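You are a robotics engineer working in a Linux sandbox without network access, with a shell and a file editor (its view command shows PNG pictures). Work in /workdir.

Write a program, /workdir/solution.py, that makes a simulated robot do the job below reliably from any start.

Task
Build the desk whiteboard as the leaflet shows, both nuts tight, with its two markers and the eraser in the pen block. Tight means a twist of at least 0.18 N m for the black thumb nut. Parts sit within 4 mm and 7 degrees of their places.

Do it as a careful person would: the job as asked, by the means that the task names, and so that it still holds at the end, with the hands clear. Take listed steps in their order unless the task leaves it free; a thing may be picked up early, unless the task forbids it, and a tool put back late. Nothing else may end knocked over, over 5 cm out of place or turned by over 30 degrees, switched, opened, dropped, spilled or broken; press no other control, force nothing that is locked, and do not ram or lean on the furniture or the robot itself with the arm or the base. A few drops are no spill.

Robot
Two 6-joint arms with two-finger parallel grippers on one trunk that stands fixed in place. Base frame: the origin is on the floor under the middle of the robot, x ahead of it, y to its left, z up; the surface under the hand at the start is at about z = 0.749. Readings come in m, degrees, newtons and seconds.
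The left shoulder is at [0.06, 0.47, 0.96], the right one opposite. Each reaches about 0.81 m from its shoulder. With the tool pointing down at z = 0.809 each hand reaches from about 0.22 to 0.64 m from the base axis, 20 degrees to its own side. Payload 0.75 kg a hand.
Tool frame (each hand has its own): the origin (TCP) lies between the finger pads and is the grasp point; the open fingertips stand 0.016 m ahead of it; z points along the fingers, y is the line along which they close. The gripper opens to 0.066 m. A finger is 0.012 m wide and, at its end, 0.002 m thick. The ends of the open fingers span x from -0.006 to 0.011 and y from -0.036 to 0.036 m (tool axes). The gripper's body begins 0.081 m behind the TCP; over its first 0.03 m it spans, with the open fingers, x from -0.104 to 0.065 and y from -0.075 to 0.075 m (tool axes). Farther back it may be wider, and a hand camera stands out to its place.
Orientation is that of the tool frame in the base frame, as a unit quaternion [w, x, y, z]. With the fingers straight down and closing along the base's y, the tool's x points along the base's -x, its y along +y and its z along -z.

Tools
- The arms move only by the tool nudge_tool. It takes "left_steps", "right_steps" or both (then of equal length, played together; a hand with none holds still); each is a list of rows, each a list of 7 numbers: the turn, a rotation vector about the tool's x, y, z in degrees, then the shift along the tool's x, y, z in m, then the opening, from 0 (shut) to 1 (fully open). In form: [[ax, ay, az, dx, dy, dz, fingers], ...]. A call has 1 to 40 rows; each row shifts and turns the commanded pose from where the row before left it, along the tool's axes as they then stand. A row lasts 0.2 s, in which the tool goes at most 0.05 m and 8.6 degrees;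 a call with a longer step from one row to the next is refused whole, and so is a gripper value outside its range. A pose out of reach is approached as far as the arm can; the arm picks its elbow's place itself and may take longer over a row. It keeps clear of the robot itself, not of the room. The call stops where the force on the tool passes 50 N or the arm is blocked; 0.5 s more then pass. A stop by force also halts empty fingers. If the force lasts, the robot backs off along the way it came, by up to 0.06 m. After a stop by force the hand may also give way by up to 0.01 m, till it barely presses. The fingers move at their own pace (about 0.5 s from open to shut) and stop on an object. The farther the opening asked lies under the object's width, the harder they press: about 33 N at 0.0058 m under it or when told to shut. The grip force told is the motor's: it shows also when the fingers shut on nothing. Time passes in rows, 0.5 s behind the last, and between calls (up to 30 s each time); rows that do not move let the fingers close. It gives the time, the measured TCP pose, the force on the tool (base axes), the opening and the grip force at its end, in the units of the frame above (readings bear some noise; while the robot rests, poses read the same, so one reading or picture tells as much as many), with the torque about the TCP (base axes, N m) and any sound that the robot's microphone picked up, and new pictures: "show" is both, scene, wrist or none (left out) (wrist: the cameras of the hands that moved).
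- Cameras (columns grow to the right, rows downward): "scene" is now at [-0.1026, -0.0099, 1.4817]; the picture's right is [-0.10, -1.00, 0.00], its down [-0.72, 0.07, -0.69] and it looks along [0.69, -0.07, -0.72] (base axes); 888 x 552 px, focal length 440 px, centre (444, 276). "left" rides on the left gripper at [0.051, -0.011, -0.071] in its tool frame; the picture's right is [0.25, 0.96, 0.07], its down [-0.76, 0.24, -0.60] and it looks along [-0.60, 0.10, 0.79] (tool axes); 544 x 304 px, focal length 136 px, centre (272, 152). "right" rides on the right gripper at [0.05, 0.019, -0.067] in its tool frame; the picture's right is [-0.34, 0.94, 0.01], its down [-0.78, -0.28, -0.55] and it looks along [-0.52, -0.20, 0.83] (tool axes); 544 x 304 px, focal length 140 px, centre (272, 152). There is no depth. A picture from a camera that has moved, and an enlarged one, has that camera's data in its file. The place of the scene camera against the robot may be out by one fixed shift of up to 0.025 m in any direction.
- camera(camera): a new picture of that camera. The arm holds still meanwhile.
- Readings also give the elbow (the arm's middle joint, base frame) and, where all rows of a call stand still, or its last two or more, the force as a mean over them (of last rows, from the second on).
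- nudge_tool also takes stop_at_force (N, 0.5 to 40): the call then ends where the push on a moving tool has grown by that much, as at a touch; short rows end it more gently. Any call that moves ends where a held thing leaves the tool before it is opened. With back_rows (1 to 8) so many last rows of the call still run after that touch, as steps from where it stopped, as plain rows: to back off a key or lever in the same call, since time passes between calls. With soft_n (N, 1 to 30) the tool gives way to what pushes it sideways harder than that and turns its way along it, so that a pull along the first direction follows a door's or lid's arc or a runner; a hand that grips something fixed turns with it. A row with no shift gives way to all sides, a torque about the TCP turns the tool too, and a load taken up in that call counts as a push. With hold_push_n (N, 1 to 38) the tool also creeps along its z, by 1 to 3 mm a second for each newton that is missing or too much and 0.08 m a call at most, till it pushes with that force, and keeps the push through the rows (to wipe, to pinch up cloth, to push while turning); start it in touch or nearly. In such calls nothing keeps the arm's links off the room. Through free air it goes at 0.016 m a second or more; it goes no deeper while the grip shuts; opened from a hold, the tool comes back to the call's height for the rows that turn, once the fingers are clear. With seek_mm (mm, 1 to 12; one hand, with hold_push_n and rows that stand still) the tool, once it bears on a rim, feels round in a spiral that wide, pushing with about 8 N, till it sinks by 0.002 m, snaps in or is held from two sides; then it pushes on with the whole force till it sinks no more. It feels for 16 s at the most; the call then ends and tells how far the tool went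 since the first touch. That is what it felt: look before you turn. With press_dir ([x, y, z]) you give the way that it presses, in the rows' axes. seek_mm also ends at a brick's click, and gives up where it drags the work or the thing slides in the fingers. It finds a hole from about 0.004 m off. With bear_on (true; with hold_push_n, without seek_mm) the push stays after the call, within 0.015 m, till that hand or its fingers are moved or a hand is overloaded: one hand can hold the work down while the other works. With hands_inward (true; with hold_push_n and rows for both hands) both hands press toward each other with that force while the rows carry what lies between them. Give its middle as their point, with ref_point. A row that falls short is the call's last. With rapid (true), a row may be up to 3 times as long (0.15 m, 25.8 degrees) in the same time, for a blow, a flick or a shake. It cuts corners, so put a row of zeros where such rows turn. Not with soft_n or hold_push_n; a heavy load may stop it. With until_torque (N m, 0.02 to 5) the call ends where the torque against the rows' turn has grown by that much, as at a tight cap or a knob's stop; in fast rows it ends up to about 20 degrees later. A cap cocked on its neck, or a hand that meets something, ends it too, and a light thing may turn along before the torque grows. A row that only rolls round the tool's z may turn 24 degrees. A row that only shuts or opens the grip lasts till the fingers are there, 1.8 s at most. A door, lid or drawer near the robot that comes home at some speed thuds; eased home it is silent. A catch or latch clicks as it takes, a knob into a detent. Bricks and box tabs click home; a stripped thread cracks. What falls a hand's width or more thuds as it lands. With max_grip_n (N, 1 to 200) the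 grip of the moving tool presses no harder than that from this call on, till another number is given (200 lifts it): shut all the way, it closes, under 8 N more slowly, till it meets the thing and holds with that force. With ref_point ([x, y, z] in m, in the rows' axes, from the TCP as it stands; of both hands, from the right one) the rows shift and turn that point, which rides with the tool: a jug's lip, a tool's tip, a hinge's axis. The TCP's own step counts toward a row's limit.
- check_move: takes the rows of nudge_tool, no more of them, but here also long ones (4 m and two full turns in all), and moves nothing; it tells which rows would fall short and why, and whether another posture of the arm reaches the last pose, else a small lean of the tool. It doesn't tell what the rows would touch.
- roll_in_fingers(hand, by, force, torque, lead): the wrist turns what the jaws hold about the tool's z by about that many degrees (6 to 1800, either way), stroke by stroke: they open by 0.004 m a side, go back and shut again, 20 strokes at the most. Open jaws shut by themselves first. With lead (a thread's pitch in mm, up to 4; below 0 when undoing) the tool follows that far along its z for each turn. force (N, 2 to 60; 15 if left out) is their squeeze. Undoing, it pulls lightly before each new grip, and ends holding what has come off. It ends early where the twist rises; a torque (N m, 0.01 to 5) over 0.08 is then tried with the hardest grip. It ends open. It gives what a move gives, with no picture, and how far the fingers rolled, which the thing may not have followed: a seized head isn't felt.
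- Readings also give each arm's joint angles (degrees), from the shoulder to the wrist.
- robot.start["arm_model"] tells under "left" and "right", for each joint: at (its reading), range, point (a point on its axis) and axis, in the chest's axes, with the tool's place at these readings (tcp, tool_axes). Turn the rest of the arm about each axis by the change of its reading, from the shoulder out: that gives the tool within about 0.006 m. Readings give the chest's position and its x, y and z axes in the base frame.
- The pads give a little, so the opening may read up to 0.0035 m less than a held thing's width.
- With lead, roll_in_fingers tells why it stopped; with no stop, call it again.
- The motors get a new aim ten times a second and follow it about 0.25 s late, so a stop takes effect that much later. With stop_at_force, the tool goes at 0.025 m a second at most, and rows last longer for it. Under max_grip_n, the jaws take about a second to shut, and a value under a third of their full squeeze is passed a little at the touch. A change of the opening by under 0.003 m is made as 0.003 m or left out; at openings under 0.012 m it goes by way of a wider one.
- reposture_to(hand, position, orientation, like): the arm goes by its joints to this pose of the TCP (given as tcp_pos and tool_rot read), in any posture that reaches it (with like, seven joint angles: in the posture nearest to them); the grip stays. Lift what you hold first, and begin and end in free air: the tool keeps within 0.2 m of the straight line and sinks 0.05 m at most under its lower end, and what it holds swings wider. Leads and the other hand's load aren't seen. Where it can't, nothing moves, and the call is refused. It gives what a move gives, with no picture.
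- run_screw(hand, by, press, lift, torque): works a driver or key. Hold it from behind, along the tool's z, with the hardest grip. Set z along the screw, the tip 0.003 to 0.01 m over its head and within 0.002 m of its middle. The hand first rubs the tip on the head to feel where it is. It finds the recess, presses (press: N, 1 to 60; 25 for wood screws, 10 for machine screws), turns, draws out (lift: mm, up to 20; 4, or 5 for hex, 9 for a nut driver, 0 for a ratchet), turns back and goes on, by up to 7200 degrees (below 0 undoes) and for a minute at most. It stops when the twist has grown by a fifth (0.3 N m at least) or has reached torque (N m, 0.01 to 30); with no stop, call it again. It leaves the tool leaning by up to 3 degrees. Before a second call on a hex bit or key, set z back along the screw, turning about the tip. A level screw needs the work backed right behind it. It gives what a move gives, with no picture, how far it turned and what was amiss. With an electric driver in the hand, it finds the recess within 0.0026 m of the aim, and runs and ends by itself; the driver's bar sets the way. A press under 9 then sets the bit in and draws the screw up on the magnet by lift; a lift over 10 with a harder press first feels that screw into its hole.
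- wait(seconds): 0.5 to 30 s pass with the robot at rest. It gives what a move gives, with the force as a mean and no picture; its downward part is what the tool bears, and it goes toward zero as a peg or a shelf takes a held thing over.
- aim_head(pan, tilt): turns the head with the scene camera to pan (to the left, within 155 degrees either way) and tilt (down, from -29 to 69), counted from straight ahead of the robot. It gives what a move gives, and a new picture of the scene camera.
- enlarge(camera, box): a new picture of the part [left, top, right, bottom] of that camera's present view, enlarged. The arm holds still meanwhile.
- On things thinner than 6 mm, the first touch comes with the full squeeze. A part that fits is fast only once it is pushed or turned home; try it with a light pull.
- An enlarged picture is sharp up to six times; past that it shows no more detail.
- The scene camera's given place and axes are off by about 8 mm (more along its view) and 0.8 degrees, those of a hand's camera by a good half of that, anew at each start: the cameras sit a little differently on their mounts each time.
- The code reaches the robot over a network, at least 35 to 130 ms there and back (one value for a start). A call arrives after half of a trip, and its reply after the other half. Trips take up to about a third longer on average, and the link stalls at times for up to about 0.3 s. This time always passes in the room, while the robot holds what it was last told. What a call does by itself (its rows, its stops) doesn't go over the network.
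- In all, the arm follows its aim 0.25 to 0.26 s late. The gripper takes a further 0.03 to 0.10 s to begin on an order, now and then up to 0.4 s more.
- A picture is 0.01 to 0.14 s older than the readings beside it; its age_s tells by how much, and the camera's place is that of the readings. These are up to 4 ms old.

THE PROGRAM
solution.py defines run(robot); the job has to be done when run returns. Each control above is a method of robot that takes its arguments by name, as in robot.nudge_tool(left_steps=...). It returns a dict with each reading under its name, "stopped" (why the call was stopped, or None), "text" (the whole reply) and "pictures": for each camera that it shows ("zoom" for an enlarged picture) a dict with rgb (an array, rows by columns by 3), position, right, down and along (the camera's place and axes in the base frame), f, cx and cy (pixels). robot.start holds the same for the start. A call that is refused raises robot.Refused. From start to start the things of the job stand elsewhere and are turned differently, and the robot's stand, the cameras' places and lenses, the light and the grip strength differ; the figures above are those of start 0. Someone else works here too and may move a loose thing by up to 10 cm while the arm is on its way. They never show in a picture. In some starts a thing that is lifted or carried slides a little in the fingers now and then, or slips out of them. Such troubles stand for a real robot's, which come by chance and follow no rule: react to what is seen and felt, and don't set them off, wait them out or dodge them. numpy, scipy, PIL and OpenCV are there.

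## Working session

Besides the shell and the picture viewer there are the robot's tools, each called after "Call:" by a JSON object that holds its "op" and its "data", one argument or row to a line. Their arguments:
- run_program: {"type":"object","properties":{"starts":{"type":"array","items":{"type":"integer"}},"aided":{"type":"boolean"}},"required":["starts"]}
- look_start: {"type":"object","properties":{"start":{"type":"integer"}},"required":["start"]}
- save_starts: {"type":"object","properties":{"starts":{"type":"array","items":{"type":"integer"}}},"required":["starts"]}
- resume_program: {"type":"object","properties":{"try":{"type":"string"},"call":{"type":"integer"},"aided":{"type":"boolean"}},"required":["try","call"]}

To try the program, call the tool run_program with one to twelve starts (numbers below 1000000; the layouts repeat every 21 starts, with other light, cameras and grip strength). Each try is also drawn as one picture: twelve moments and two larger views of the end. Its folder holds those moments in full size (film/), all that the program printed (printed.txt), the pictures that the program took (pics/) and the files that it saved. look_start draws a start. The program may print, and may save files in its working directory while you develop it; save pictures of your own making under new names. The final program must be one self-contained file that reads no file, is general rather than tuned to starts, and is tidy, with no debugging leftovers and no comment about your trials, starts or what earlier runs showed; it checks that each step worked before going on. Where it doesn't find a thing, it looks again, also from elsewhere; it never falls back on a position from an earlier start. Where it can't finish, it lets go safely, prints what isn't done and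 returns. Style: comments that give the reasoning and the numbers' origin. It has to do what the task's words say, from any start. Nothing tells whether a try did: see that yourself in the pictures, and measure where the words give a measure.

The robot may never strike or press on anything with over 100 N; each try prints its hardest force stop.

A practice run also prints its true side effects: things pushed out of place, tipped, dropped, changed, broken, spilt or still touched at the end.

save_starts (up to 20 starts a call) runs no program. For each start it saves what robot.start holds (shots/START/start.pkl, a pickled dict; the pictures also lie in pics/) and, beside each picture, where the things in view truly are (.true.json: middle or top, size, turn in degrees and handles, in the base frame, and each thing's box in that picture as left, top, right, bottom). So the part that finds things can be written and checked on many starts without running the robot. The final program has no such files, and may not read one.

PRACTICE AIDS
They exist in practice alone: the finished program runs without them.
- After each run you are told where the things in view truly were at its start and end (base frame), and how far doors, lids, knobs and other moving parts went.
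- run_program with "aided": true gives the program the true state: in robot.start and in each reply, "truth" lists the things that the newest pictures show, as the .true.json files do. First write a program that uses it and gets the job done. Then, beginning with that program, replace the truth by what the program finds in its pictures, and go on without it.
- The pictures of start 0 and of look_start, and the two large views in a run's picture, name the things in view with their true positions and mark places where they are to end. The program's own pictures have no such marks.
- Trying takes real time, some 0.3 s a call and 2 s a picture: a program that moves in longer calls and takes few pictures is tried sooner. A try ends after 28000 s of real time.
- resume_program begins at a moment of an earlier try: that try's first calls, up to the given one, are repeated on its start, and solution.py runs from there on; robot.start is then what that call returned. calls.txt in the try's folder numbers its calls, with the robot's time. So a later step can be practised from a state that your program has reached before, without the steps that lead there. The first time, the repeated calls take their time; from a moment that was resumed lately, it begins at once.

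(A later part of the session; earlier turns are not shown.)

View /workdir/v/m0.png

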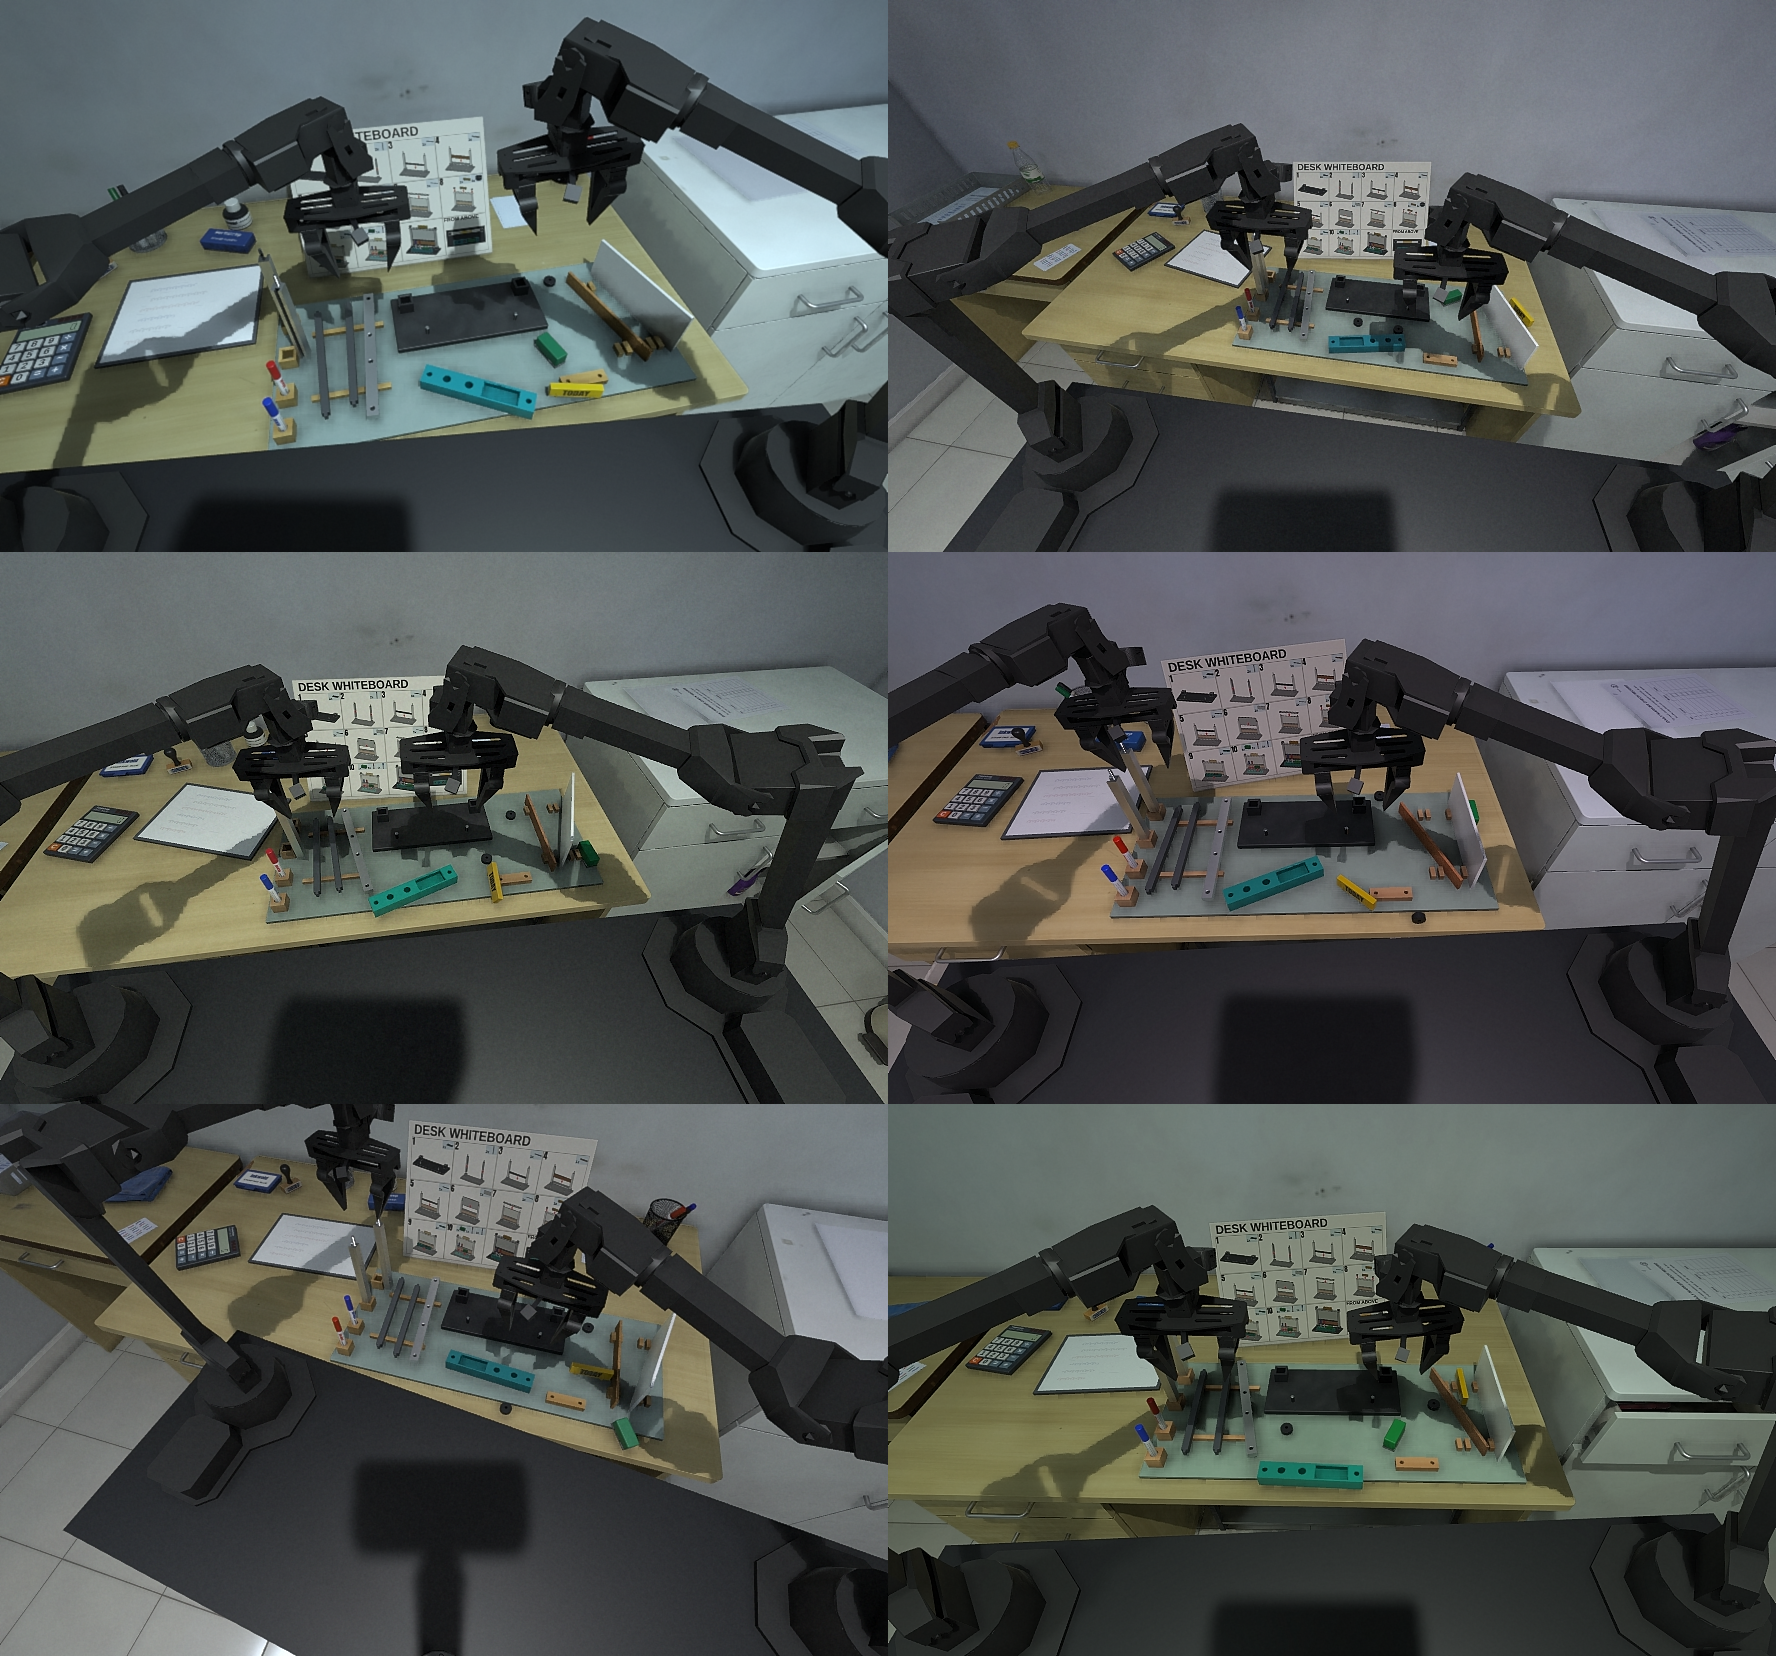

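View /workdir/v/m1.png

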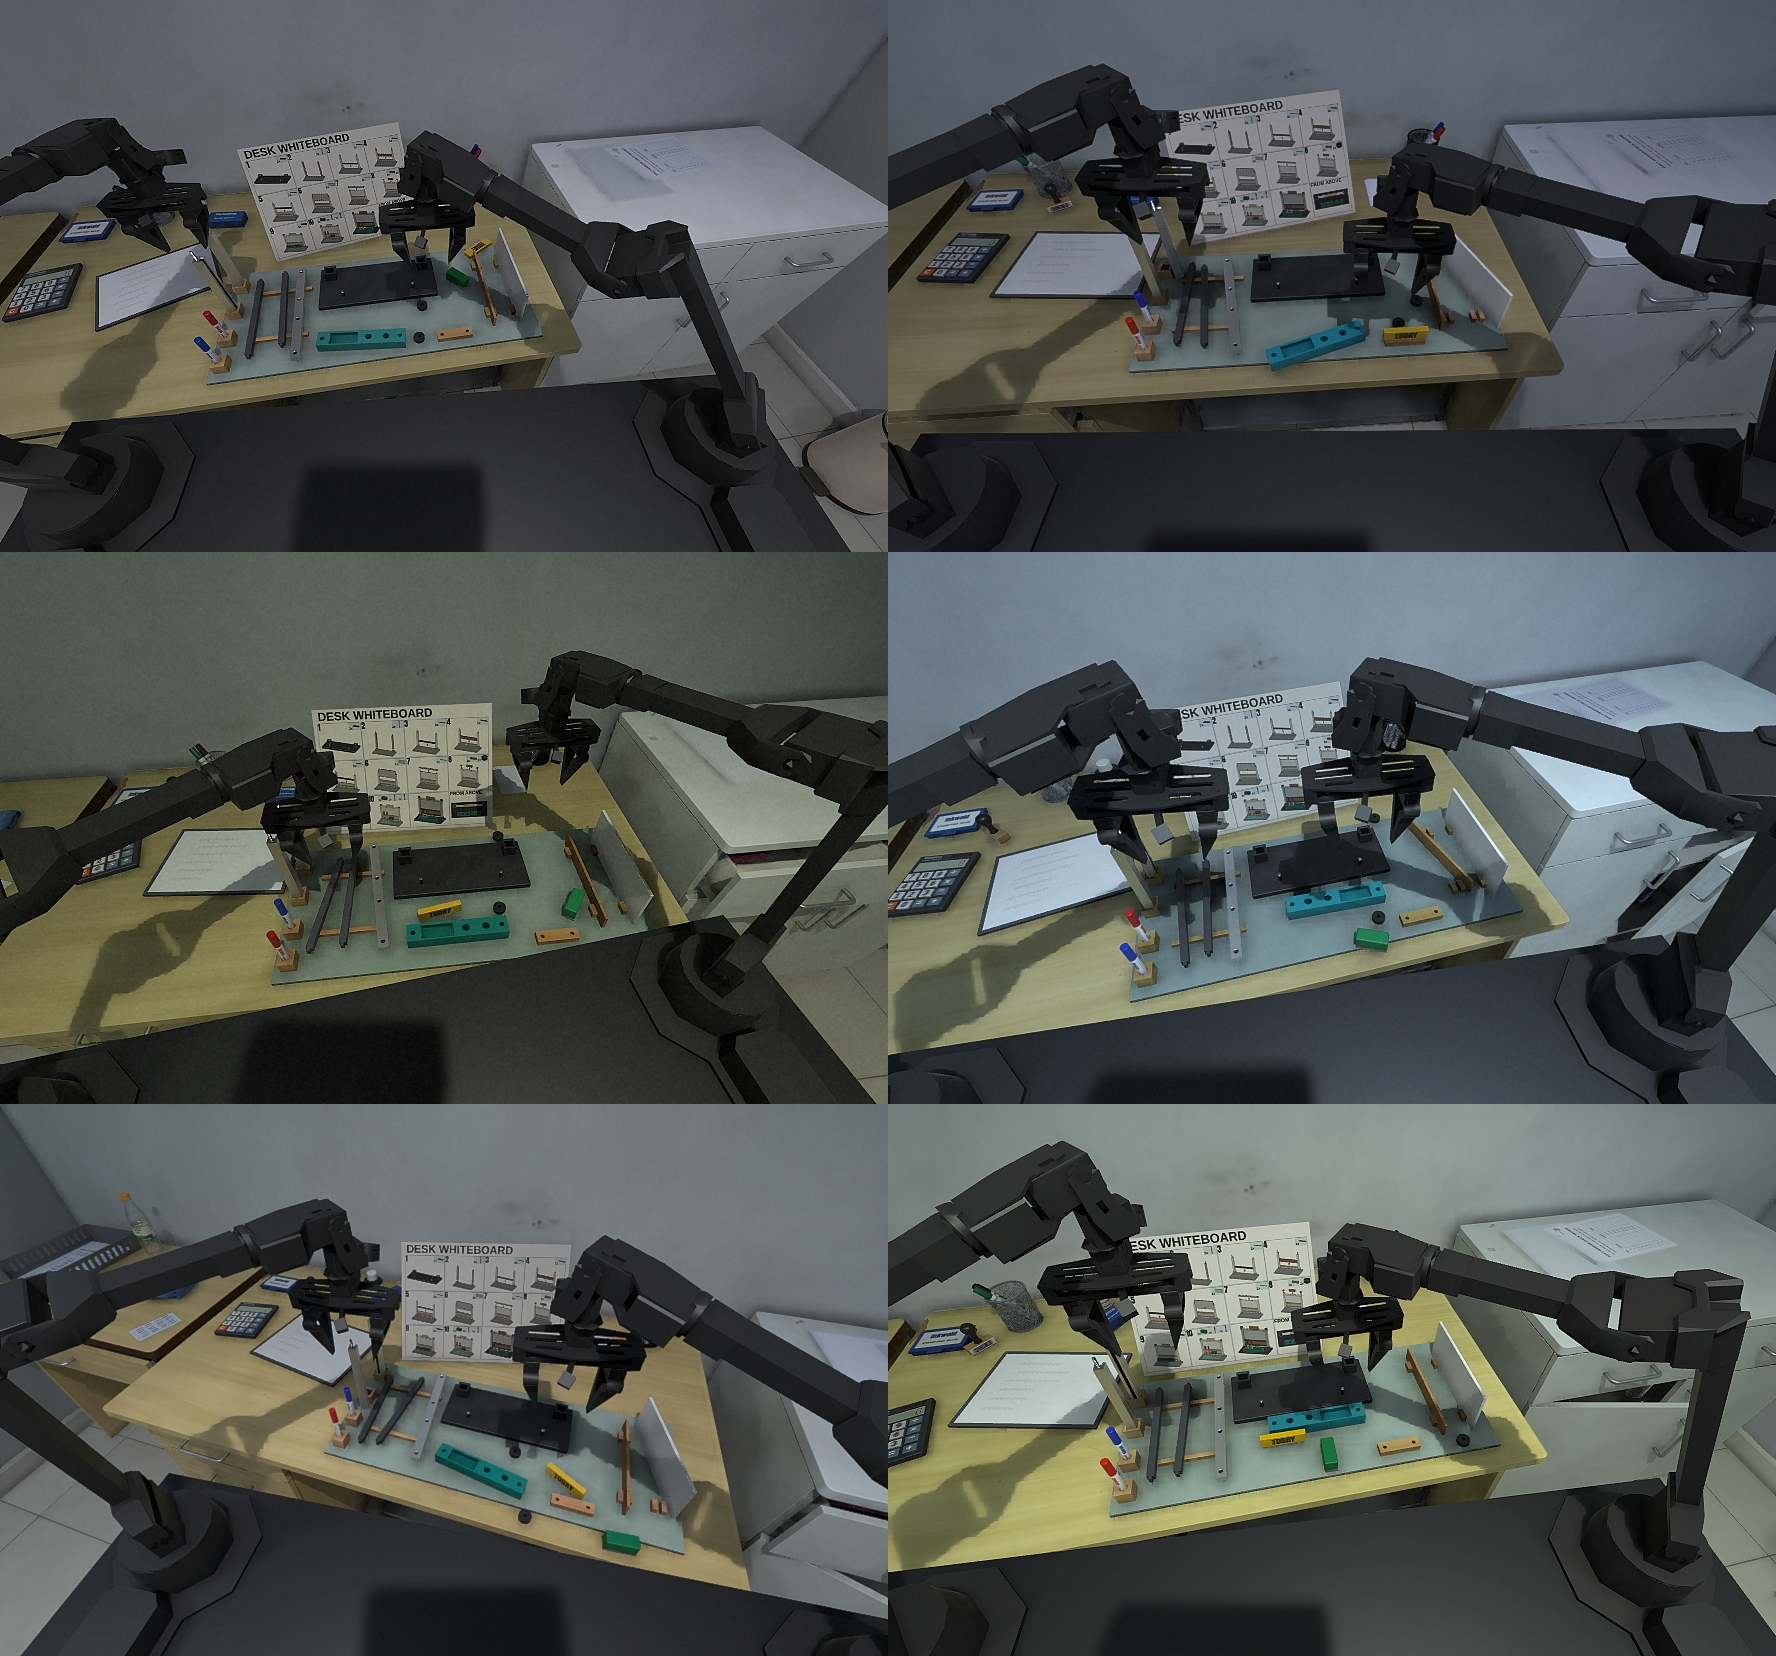

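View /workdir/v/m2.png

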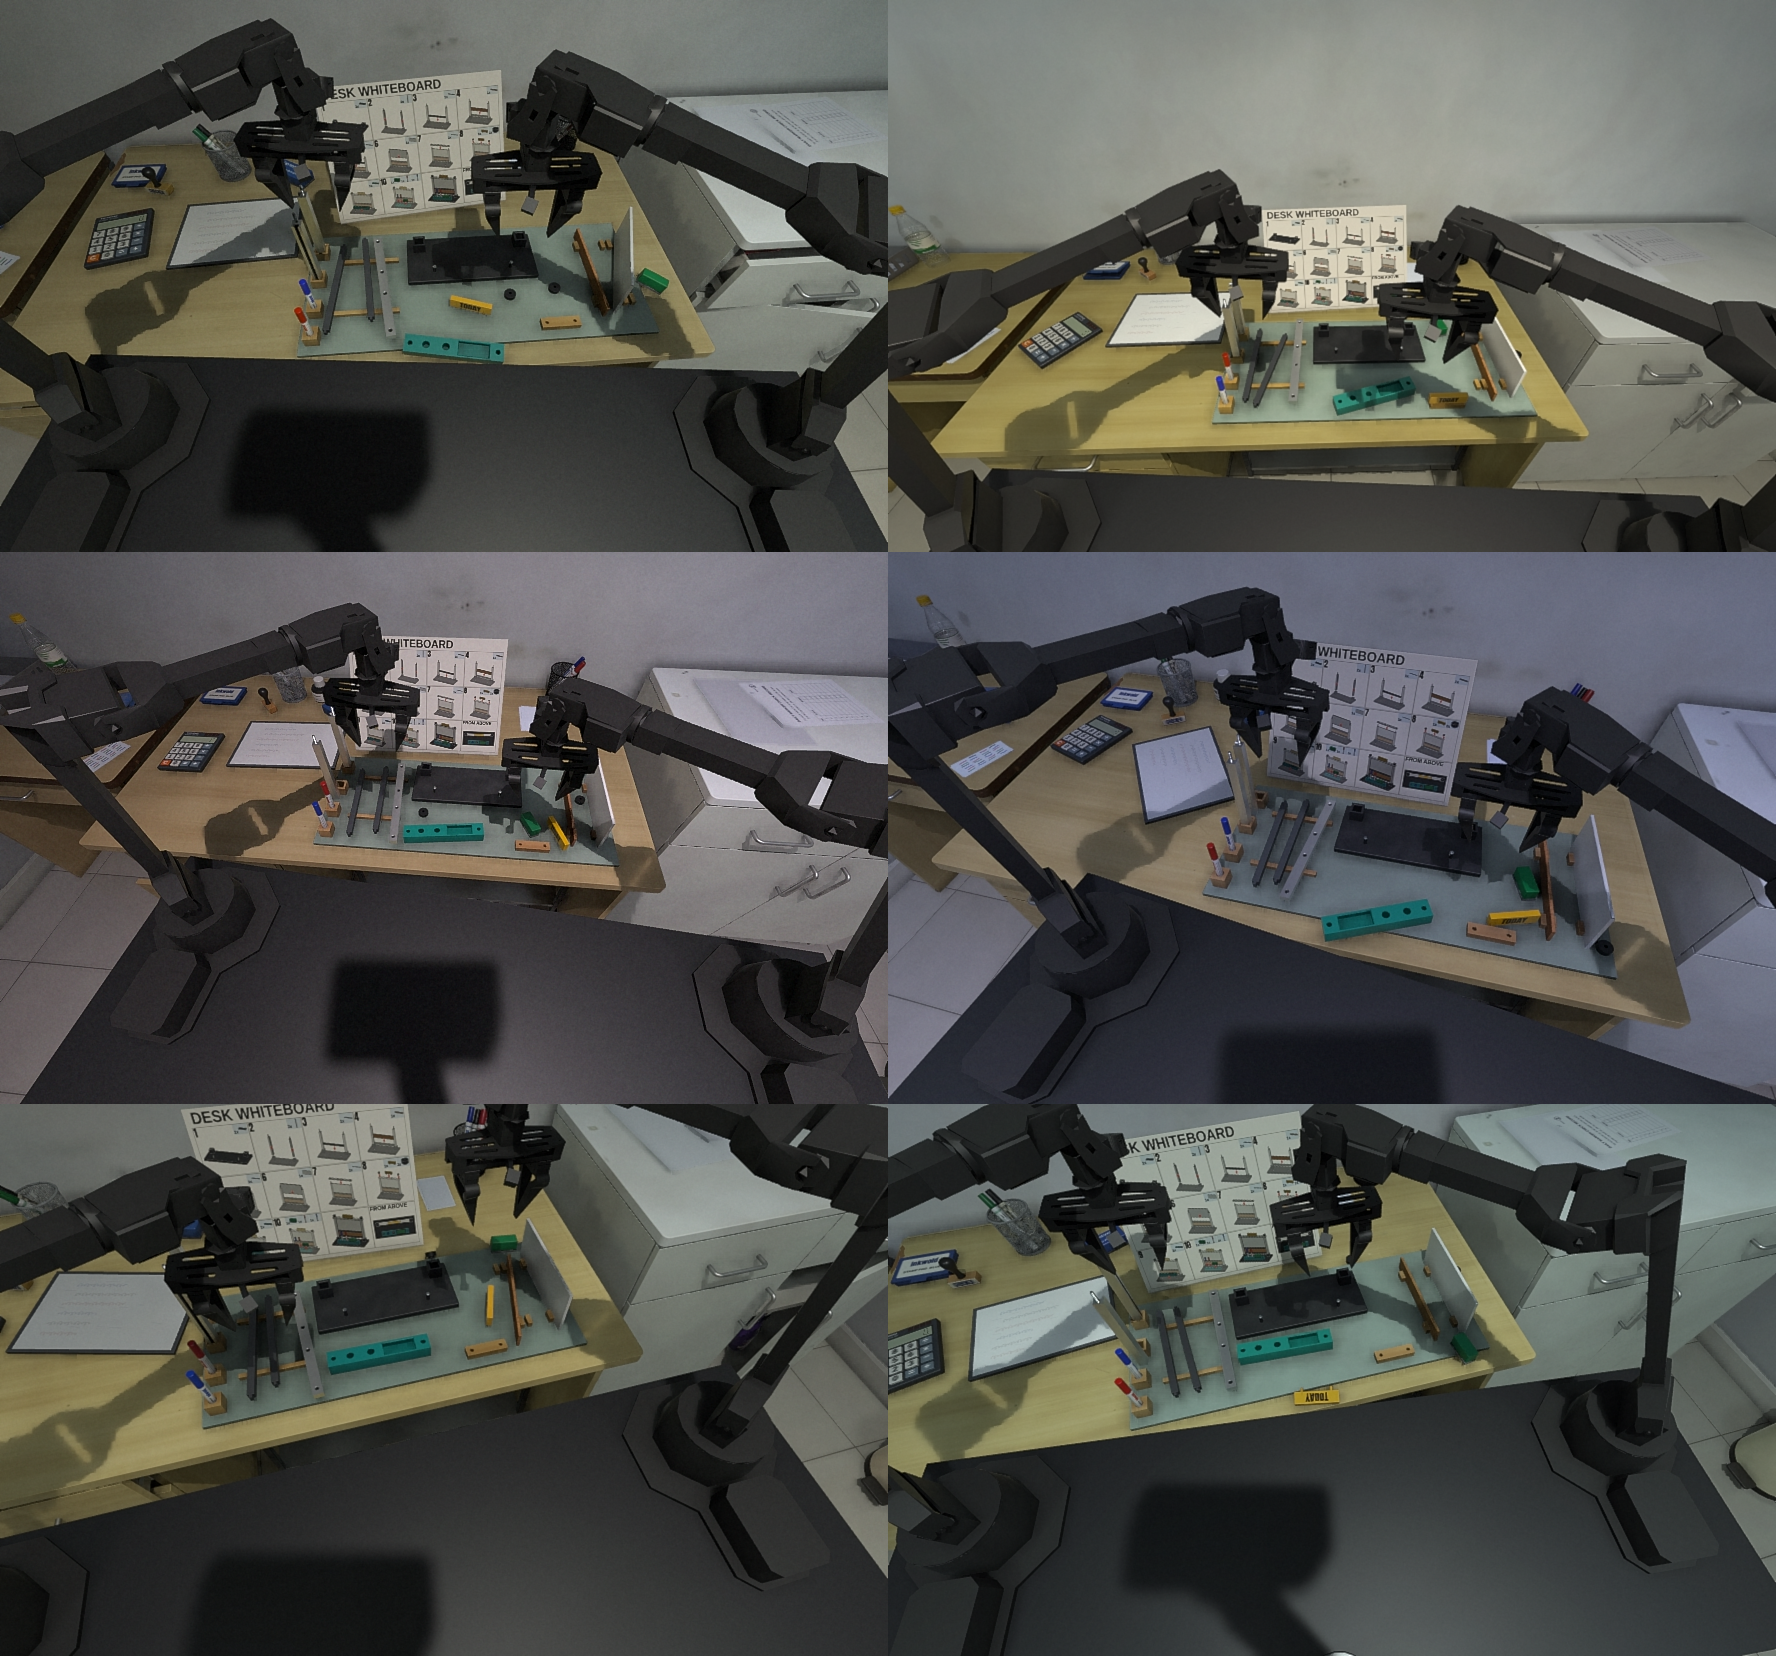

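```bash
cd /workdir; cat > solution.py <<'E'
import numpy as np, pickle
from scipy.spatial.transform import Rotation as Rot
from PIL import Image
def quatR(q): return Rot.from_quat([q[1],q[2],q[3],q[0]]).as_matrix()
def run(robot):
    s=robot.start
    rows={}
    for h,sg in(('left',1),('right',-1)):
        p=np.array(s[h+'_tcp_pos']);R=quatR(s[h+'_tool_rot'])
        d=R.T@(np.array([0.3,sg*0.62,1.15])-p)
        rows[h+'_steps']=[[0,0,0,*(d/16),1]]*16
    r=robot.nudge_tool(**rows,show='scene')
    print(r['text'])
    pic=r['pictures']['scene']
    def px(p):
        d=np.array(p)-pic['position']
        return pic['cx']+pic['f']*(d@pic['right'])/(d@pic['along']),pic['cy']+pic['f']*(d@pic['down'])/(d@pic['along'])
    T=r['truth']
    print(T)
    T=T['things'] if isinstance(T,dict) else T
    for t in T:
        if 'leaflet' in t['name']:
            l,tp,rr,b=t['box']
            z=robot.enlarge(camera='scene',box=[l,tp,rr,b]); print(z['text']); print({k:(v if k!='rgb' else v.shape) for k,v in z['pictures']['zoom'].items()})
            w=(rr-l)/2;h=(b-tp)/3
            for j in range(3):
                for i in range(2):
                    robot.enlarge(camera='scene',box=[int(l+i*w-4),int(tp+j*h-4),int(l+(i+1)*w+4),int(tp+(j+1)*h+8)])
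        if 'framing' in t['name']:
            l,tp,rr,b=t['box'];tp-=40
            w=(rr-l)/3;h=(b-tp)/2
            for j in range(2):
                for i in range(3):
                    robot.enlarge(camera='scene',box=[int(l+i*w-15),int(tp+j*h-10),int(l+(i+1)*w+15),int(tp+(j+1)*h+10)])
E
```

```text
(no output)
```

Call:
{"op": "run_program", "data": {
  "starts": [0],
  "aided": true
}}

```text
start 0: the program ran to its end; ended at 4 s after 1 calls; force stops 0; side effects: none; picture: runs/002_start0/film.png
truly, at the start (base frame, m): grooved post middle [0.455, 0.257, 0.866], turned -174.0 degrees; grooved post middle [0.388, 0.223, 0.866], turned -11.0 degrees; cross rail middle [0.363, 0.188, 0.775], turned -170.0 degrees; cork strip middle [0.423, -0.363, 0.775], turned -157.0 degrees; cross rail middle [0.381, 0.136, 0.775], turned -174.0 degrees; white panel middle [0.44, -0.421, 0.81], turned -158.0 degrees; top bar middle [0.379, 0.1, 0.774], turned -177.0 degrees; yellow sign middle [0.26, -0.253, 0.776], turned 83.0 degrees; pen block middle [0.278, -0.087, 0.772], turned -112.0 degrees; slim blue marker middle [0.234, 0.233, 0.817], turned 133.0 degrees; slim red marker middle [0.298, 0.24, 0.817], turned 20.0 degrees; green eraser middle [0.349, -0.234, 0.774], turned -154.0 degrees; black thumb nut middle [0.526, -0.278, 0.765], turned -33.0 degrees; framing board middle [0.394, -0.098, 0.767], turned -84.0 degrees; memo board foot middle [0.453, -0.091, 0.779], turned -84.0 degrees; whiteboard leaflet middle [0.715, 0.045, 0.882], turned -84.0 degrees
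truly, at the end (base frame, m): grooved post middle [0.455, 0.257, 0.866], turned -174.0 degrees; grooved post middle [0.388, 0.223, 0.866], turned -11.0 degrees; cross rail middle [0.363, 0.188, 0.775], turned -170.0 degrees; cork strip middle [0.423, -0.363, 0.775], turned -157.0 degrees; cross rail middle [0.381, 0.136, 0.775], turned -174.0 degrees; white panel middle [0.44, -0.421, 0.81], turned -158.0 degrees; top bar middle [0.379, 0.1, 0.774], turned -177.0 degrees; yellow sign middle [0.26, -0.253, 0.776], turned 83.0 degrees; pen block middle [0.278, -0.087, 0.772], turned -112.0 degrees; slim blue marker middle [0.234, 0.233, 0.817], turned 133.0 degrees; slim red marker middle [0.298, 0.24, 0.817], turned 20.0 degrees; green eraser middle [0.349, -0.234, 0.774], turned -154.0 degrees; black thumb nut middle [0.526, -0.278, 0.765], turned -33.0 degrees; plus key middle [0.389, 0.669, 0.765], slid to -0.0 (shut 0.0, open 0.002); equals key middle [0.384, 0.697, 0.765], slid to -0.0 (shut 0.0, open 0.002); minus key middle [0.414, 0.674, 0.765], slid to -0.0 (shut 0.0, open 0.002)
truly, parts that move: plus key slides from 0 (shut) to 2 (open) mm: -0 at the start, -0 to -0 on the way, -0 at the end; equals key slides from 0 (shut) to 2 (open) mm: -0 at the start, -0 to -0 on the way, -0 at the end; minus key slides from 0 (shut) to 2 (open) mm: -0 at the start, -0 to -0 on the way, -0 at the end
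t axes: [[1.0, 0.0, 0.0], [0.0, 1.0, 0.0], [0.0, 0.0, 1.0]]
head pan, tilt: [-5.4, 46.2]
[{'name': 'grooved post', 'centre': [0.455, 0.257, 0.866], 'size': [0.018, 0.018, 0.216], 'yaw': -174.0, 'tilt': 0, 'foot_top_z': [0.758, 0.974]}, {'name': 'grooved post', 'centre': [0.388, 0.223, 0.866], 'size': [0.018, 0.018, 0.216], 'yaw': -11.0, 'tilt': 0, 'foot_top_z': [0.758, 0.974]}, {'name': 'cross rail', 'centre': [0.363, 0.188, 0.775], 'size': [0.23, 0.014, 0.014], 'yaw': -170.0, 'tilt': 0, 'foot_top_z': [0.768, 0.782]}, {'name': 'cork strip', 'centre': [0.423, -0.363, 0.775], 'size': [0.23, 0.006, 0.035], 'yaw': -157.0, 'tilt': 0, 'foot_top_z': [0.758, 0.792]}, {'name': 'cross rail', 'centre': [0.381, 0.136, 0.775], 'size': [0.23, 0.014, 0.014], 'yaw': -174.0, 'tilt': 0, 'foot_top_z': [0.768, 0.782]}, {'name': 'white panel', 'centre': [0.44, -0.421, 0.81], 'size': [0.23, 0.006, 0.104], 'yaw': -158.0, 'tilt': 0, 'foot_top_z': [0.758, 0.862]}, {'name': 'top bar', 'centre': [0.379, 0.1, 0.774], 'size': [0.269, 0.02, 0.012], 'yaw': -177.0, 'tilt': 0, 'foot_top_z': [0.768, 0.78]}, {'name': 'yellow sign', 'centre': [0.26, -0.253, 0.776], 'size': [0.089, 0.012, 0.036], 'yaw': 83.0, 'tilt': 0, 'foot_top_z': [0.758, 0.793]}, {'name': 'pen block', 'centre': [0.278, -0.087, 0.772], 'size': [0.198, 0.036, 0.028], 'yaw': -112.0, 'tilt': 0, 'foot_top_z': [0.758, 0.786]}, {'name': 'slim blue marker', 'centre': [0.234, 0.233, 0.817], 'size': [0.014, 0.014, 0.111], 'yaw': 133.0, 'tilt': 0, 'foot_top_z': [0.762, 0.873]}, {'name': 'slim red marker', 'centre': [0.298, 0.24, 0.817], 'size': [0.014, 0.014, 0.111], 'yaw': 20.0, 'tilt': 0, 'foot_top_z': [0.762, 0.873]}, {'name': 'green eraser', 'centre': [0.349, -0.234, 0.774], 'size': [0.059, 0.026, 0.032], 'yaw': -154.0, 'tilt': 0, 'foot_top_z':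 [0.758, 0.789]}, {'name': 'black thumb nut', 'centre': [0.526, -0.278, 0.765], 'size': [0.026, 0.026, 0.015], 'yaw': -33.0, 'tilt': 0, 'foot_top_z': [0.758, 0.773]}, {'name': 'plus key', 'centre': [0.389, 0.669, 0.765], 'handles': [[0.389, 0.669, 0.768]], 'moves': 'slides', 'axis': [0.0, 0.0, -1.0], 'now': -0.0, 'shut_open': [0.0, 0.002]}, {'name': 'equals key', 'centre': [0.384, 0.697, 0.765], 'handles': [[0.384, 0.697, 0.768]], 'moves': 'slides', 'axis': [0.0, 0.0, -1.0], 'now': -0.0, 'shut_open': [0.0, 0.002]}, {'name': 'minus key', 'centre': [0.414, 0.674, 0.765], 'handles': [[0.414, 0.674, 0.768]], 'moves': 'slides', 'axis': [0.0, 0.0, -1.0], 'now': -0.0, 'shut_open': [0.0, 0.002]}]
```

```bash
cd /workdir; ls runs/* ; cat runs/002_start0/printed.txt | head -20; python3 - <<'E'
import re
s=open('solution.py').read()
i=s.index("    T=r['truth']")
s=s[:i]+'''    l,tp,rr,b=291,112,495,280
    z=robot.enlarge(camera='scene',box=[l,tp,rr,b]); print(z['text']); print({k:(v if k!='rgb' else v.shape) for k,v in z['pictures']['zoom'].items()})
    w=(rr-l)/2;h=(b-tp)/3
    for j in range(3):
        for i in range(2):
            z=robot.enlarge(camera='scene',box=[int(l+i*w-4),int(tp+j*h-4),int(l+(i+1)*w+4),int(tp+(j+1)*h+8)])
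            print({k:(v if k!='rgb' else v.shape) for k,v in z['pictures']['zoom'].items()})
    l,tp,rr,b=258,240,697,450
    w=(rr-l)/3;h=(b-tp)/2
    for j in range(2):
        for i in range(3):
            z=robot.enlarge(camera='scene',box=[int(l+i*w-15),int(tp+j*h-10),int(l+(i+1)*w+15),int(tp+(j+1)*h+10)])
            print(z['t'] if 't' in z else z.keys(),{k:(v if k!='rgb' else v.shape) for k,v in z['pictures']['zoom'].items()})
'''
open('solution.py','w').write(s)
E
```

```text
calls.txt
film
film.png
pics
printed.txt
solution.py
t: 3.8
left_tcp_pos: [0.2942, 0.6216, 1.1457]
left_tool_rot: [-0.003, 0.002, 1.0, -0.006]
left_ft_force: [-3.7, -4.0, -6.9]
left_ft_torque: [0.17, -0.22, 0.03]
left_finger_gap: 0.066
left_grip_force: 0.1
left_joint angles: [-33.2, -12.6, 0.0, 87.2, 0.3, 106.2, -33.3]
left_elbow: [0.0539, 0.466, 1.266]
right_tcp_pos: [0.2961, -0.6205, 1.1448]
right_tool_rot: [-0.006, -0.002, 1.0, 0.003]
right_ft_force: [-6.3, 4.7, -8.0]
right_ft_torque: [-0.22, -0.21, -0.03]
right_finger_gap: 0.066
right_grip_force: 0.0
right_joint angles: [-32.5, -12.5, 0.0, 87.2, 0.0, 106.1, -32.7]
right_elbow: [0.054, -0.466, 1.2659]
left joints allow a turn about the tool's z of: [140.0, -200.0]
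right joints allow a turn about the tool's z of: [200.0, -140.0]
chest position: [-0.0001, -0.0001, 0.9601]
```

Call:
{"op": "run_program", "data": {
  "starts": [0],
  "aided": true
}}

```text
start 0: the program ran to its end; ended at 5 s after 14 calls; force stops 0; side effects: none; picture: runs/003_start0/film.png
truly, at the start (base frame, m): grooved post middle [0.455, 0.257, 0.866], turned -174.0 degrees; grooved post middle [0.388, 0.223, 0.866], turned -11.0 degrees; cross rail middle [0.363, 0.188, 0.775], turned -170.0 degrees; cork strip middle [0.423, -0.363, 0.775], turned -157.0 degrees; cross rail middle [0.381, 0.136, 0.775], turned -174.0 degrees; white panel middle [0.44, -0.421, 0.81], turned -158.0 degrees; top bar middle [0.379, 0.1, 0.774], turned -177.0 degrees; yellow sign middle [0.26, -0.253, 0.776], turned 83.0 degrees; pen block middle [0.278, -0.087, 0.772], turned -112.0 degrees; slim blue marker middle [0.234, 0.233, 0.817], turned 133.0 degrees; slim red marker middle [0.298, 0.24, 0.817], turned 20.0 degrees; green eraser middle [0.349, -0.234, 0.774], turned -154.0 degrees; black thumb nut middle [0.526, -0.278, 0.765], turned -33.0 degrees; framing board middle [0.394, -0.098, 0.767], turned -84.0 degrees; memo board foot middle [0.453, -0.091, 0.779], turned -84.0 degrees; whiteboard leaflet middle [0.715, 0.045, 0.882], turned -84.0 degrees
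truly, at the end (base frame, m): grooved post middle [0.455, 0.257, 0.866], turned -174.0 degrees; grooved post middle [0.388, 0.223, 0.866], turned -11.0 degrees; cross rail middle [0.363, 0.188, 0.775], turned -170.0 degrees; cork strip middle [0.423, -0.363, 0.775], turned -157.0 degrees; cross rail middle [0.381, 0.136, 0.775], turned -174.0 degrees; white panel middle [0.44, -0.421, 0.81], turned -158.0 degrees; top bar middle [0.379, 0.1, 0.774], turned -177.0 degrees; yellow sign middle [0.26, -0.253, 0.776], turned 83.0 degrees; pen block middle [0.278, -0.087, 0.772], turned -112.0 degrees; slim blue marker middle [0.234, 0.233, 0.817], turned 133.0 degrees; slim red marker middle [0.298, 0.24, 0.817], turned 20.0 degrees; green eraser middle [0.349, -0.234, 0.774], turned -154.0 degrees; black thumb nut middle [0.526, -0.278, 0.765], turned -33.0 degrees; plus key middle [0.389, 0.669, 0.765], slid to -0.0 (shut 0.0, open 0.002); equals key middle [0.384, 0.697, 0.765], slid to -0.0 (shut 0.0, open 0.002); minus key middle [0.414, 0.674, 0.765], slid to -0.0 (shut 0.0, open 0.002)
truly, parts that move: plus key slides from 0 (shut) to 2 (open) mm: -0 at the start, -0 to -0 on the way, -0 at the end; equals key slides from 0 (shut) to 2 (open) mm: -0 at the start, -0 to -0 on the way, -0 at the end; minus key slides from 0 (shut) to 2 (open) mm: -0 at the start, -0 to -0 on the way, -0 at the end
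9.8, 'cx': 1267.4, 'cy': 453.6, 'age_s': 0.033, 'rgb': (552, 888, 3)}
{'position': array([-0.1026, -0.0099,  1.4817]), 'right': array([-0.0946, -0.9955,  0.    ]), 'down': array([-0.7189,  0.0683, -0.6918]), 'along': array([ 0.6887, -0.0654, -0.7221]), 'f': 3549.8, 'cx': 444.0, 'cy': 453.6, 'age_s': 0.05, 'rgb': (552, 888, 3)}
dict_keys(['stopped', 'text', '4.42 times; it has an f, cx and cy of its own', 'truth', 'pictures']) {'position': array([-0.1026, -0.0099,  1.4817]), 'right': array([-0.0946, -0.9955,  0.    ]), 'down': array([-0.7189,  0.0683, -0.6918]), 'along': array([ 0.6887, -0.0654, -0.7221]), 'f': 1941.9, 'cx': 943.0, 'cy': 203.1, 'age_s': 0.043, 'rgb': (552, 888, 3)}
dict_keys(['stopped', 'text', '4.42 times; it has an f, cx and cy of its own', 'truth', 'pictures']) {'position': array([-0.1026, -0.0099,  1.4817]), 'right': array([-0.0946, -0.9955,  0.    ]), 'down': array([-0.7189,  0.0683, -0.6918]), 'along': array([ 0.6887, -0.0654, -0.7221]), 'f': 1941.9, 'cx': 298.3, 'cy': 203.1, 'age_s': 0.046, 'rgb': (552, 888, 3)}
dict_keys(['stopped', 'text', '4.42 times; it has an f, cx and cy of its own', 'truth', 'pictures']) {'position': array([-0.1026, -0.0099,  1.4817]), 'right': array([-0.0946, -0.9955,  0.    ]), 'down': array([-0.7189,  0.0683, -0.6918]), 'along': array([ 0.6887, -0.0654, -0.7221]), 'f': 1941.9, 'cx': -348.7, 'cy': 203.1, 'age_s': 0.039, 'rgb': (552, 888, 3)}
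dict_keys(['stopped', 'text', '4.42 times; it has an f, cx and cy of its own', 'truth', 'pictures']) {'position': array([-0.1026, -0.0099,  1.4817]), 'right': array([-0.0946, -0.9955,  0.    ]), 'down': array([-0.7189,  0.0683, -0.6918]), 'along': array([ 0.6887, -0.0654, -0.7221]), 'f': 1941.9, 'cx': 943.0, 'cy': -260.5, 'age_s': 0.023, 'rgb': (552, 888, 3)}
dict_keys(['stopped', 'text', '4.42 times; it has an f, cx and cy of its own', 'truth', 'pictures']) {'position': array([-0.1026, -0.0099,  1.4817]), 'right': array([-0.0946, -0.9955,  0.    ]), 'down': array([-0.7189,  0.0683, -0.6918]), 'along': array([ 0.6887, -0.0654, -0.7221]), 'f': 1941.9, 'cx': 298.3, 'cy': -260.5, 'age_s': 0.049, 'rgb': (552, 888, 3)}
dict_keys(['stopped', 'text', '4.42 times; it has an f, cx and cy of its own', 'truth', 'pictures']) {'position': array([-0.1026, -0.0099,  1.4817]), 'right': array([-0.0946, -0.9955,  0.    ]), 'down': array([-0.7189,  0.0683, -0.6918]), 'along': array([ 0.6887, -0.0654, -0.7221]), 'f': 1941.9, 'cx': -348.7, 'cy': -260.5, 'age_s': 0.043, 'rgb': (552, 888, 3)}
```

```bash
cd /workdir; ls runs/003_start0/pics; cat runs/003_start0/calls.txt | cut -c1-200 | head -5; python3 - <<'E'
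from PIL import Image
import glob
f=sorted(glob.glob('runs/003_start0/pics/*zoom*.png'));print(f)
for k,name in((1,'leaf'),(7,'parts')):
    if name=='leaf':
        im=Image.new('RGB',(888*2,552*3))
        for i in range(6): im.paste(Image.open(f[k+i]),((i%2)*888,(i//2)*552))
    else:
        im=Image.new('RGB',(888*2,552*3))
        for i,j in enumerate([0,3,1,4,2,5]): im.paste(Image.open(f[k+j]),((i%2)*888,(i//2)*552))
    im.save(f'v/{name}.png')
E
```

```text
000_left.json
000_left.png
000_right.json
000_right.png
000_scene.json
000_scene.png
001_scene.json
001_scene.png
002_zoom.json
002_zoom.png
003_zoom.json
003_zoom.png
004_zoom.json
004_zoom.png
005_zoom.json
005_zoom.png
006_zoom.json
006_zoom.png
007_zoom.json
007_zoom.png
008_zoom.json
008_zoom.png
009_zoom.json
009_zoom.png
010_zoom.json
010_zoom.png
011_zoom.json
011_zoom.png
012_zoom.json
012_zoom.png
013_zoom.json
013_zoom.png
014_zoom.json
014_zoom.png
1 3.8 s nudge_tool
2 3.8 s enlarge
3 3.9 s enlarge
4 4.0 s enlarge
5 4.0 s enlarge
['runs/003_start0/pics/002_zoom.png', 'runs/003_start0/pics/003_zoom.png', 'runs/003_start0/pics/004_zoom.png', 'runs/003_start0/pics/005_zoom.png', 'runs/003_start0/pics/006_zoom.png', 'runs/003_start0/pics/007_zoom.png', 'runs/003_start0/pics/008_zoom.png', 'runs/003_start0/pics/009_zoom.png', 'runs/003_start0/pics/010_zoom.png', 'runs/003_start0/pics/011_zoom.png', 'runs/003_start0/pics/012_zoom.png', 'runs/003_start0/pics/013_zoom.png', 'runs/003_start0/pics/014_zoom.png']
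```

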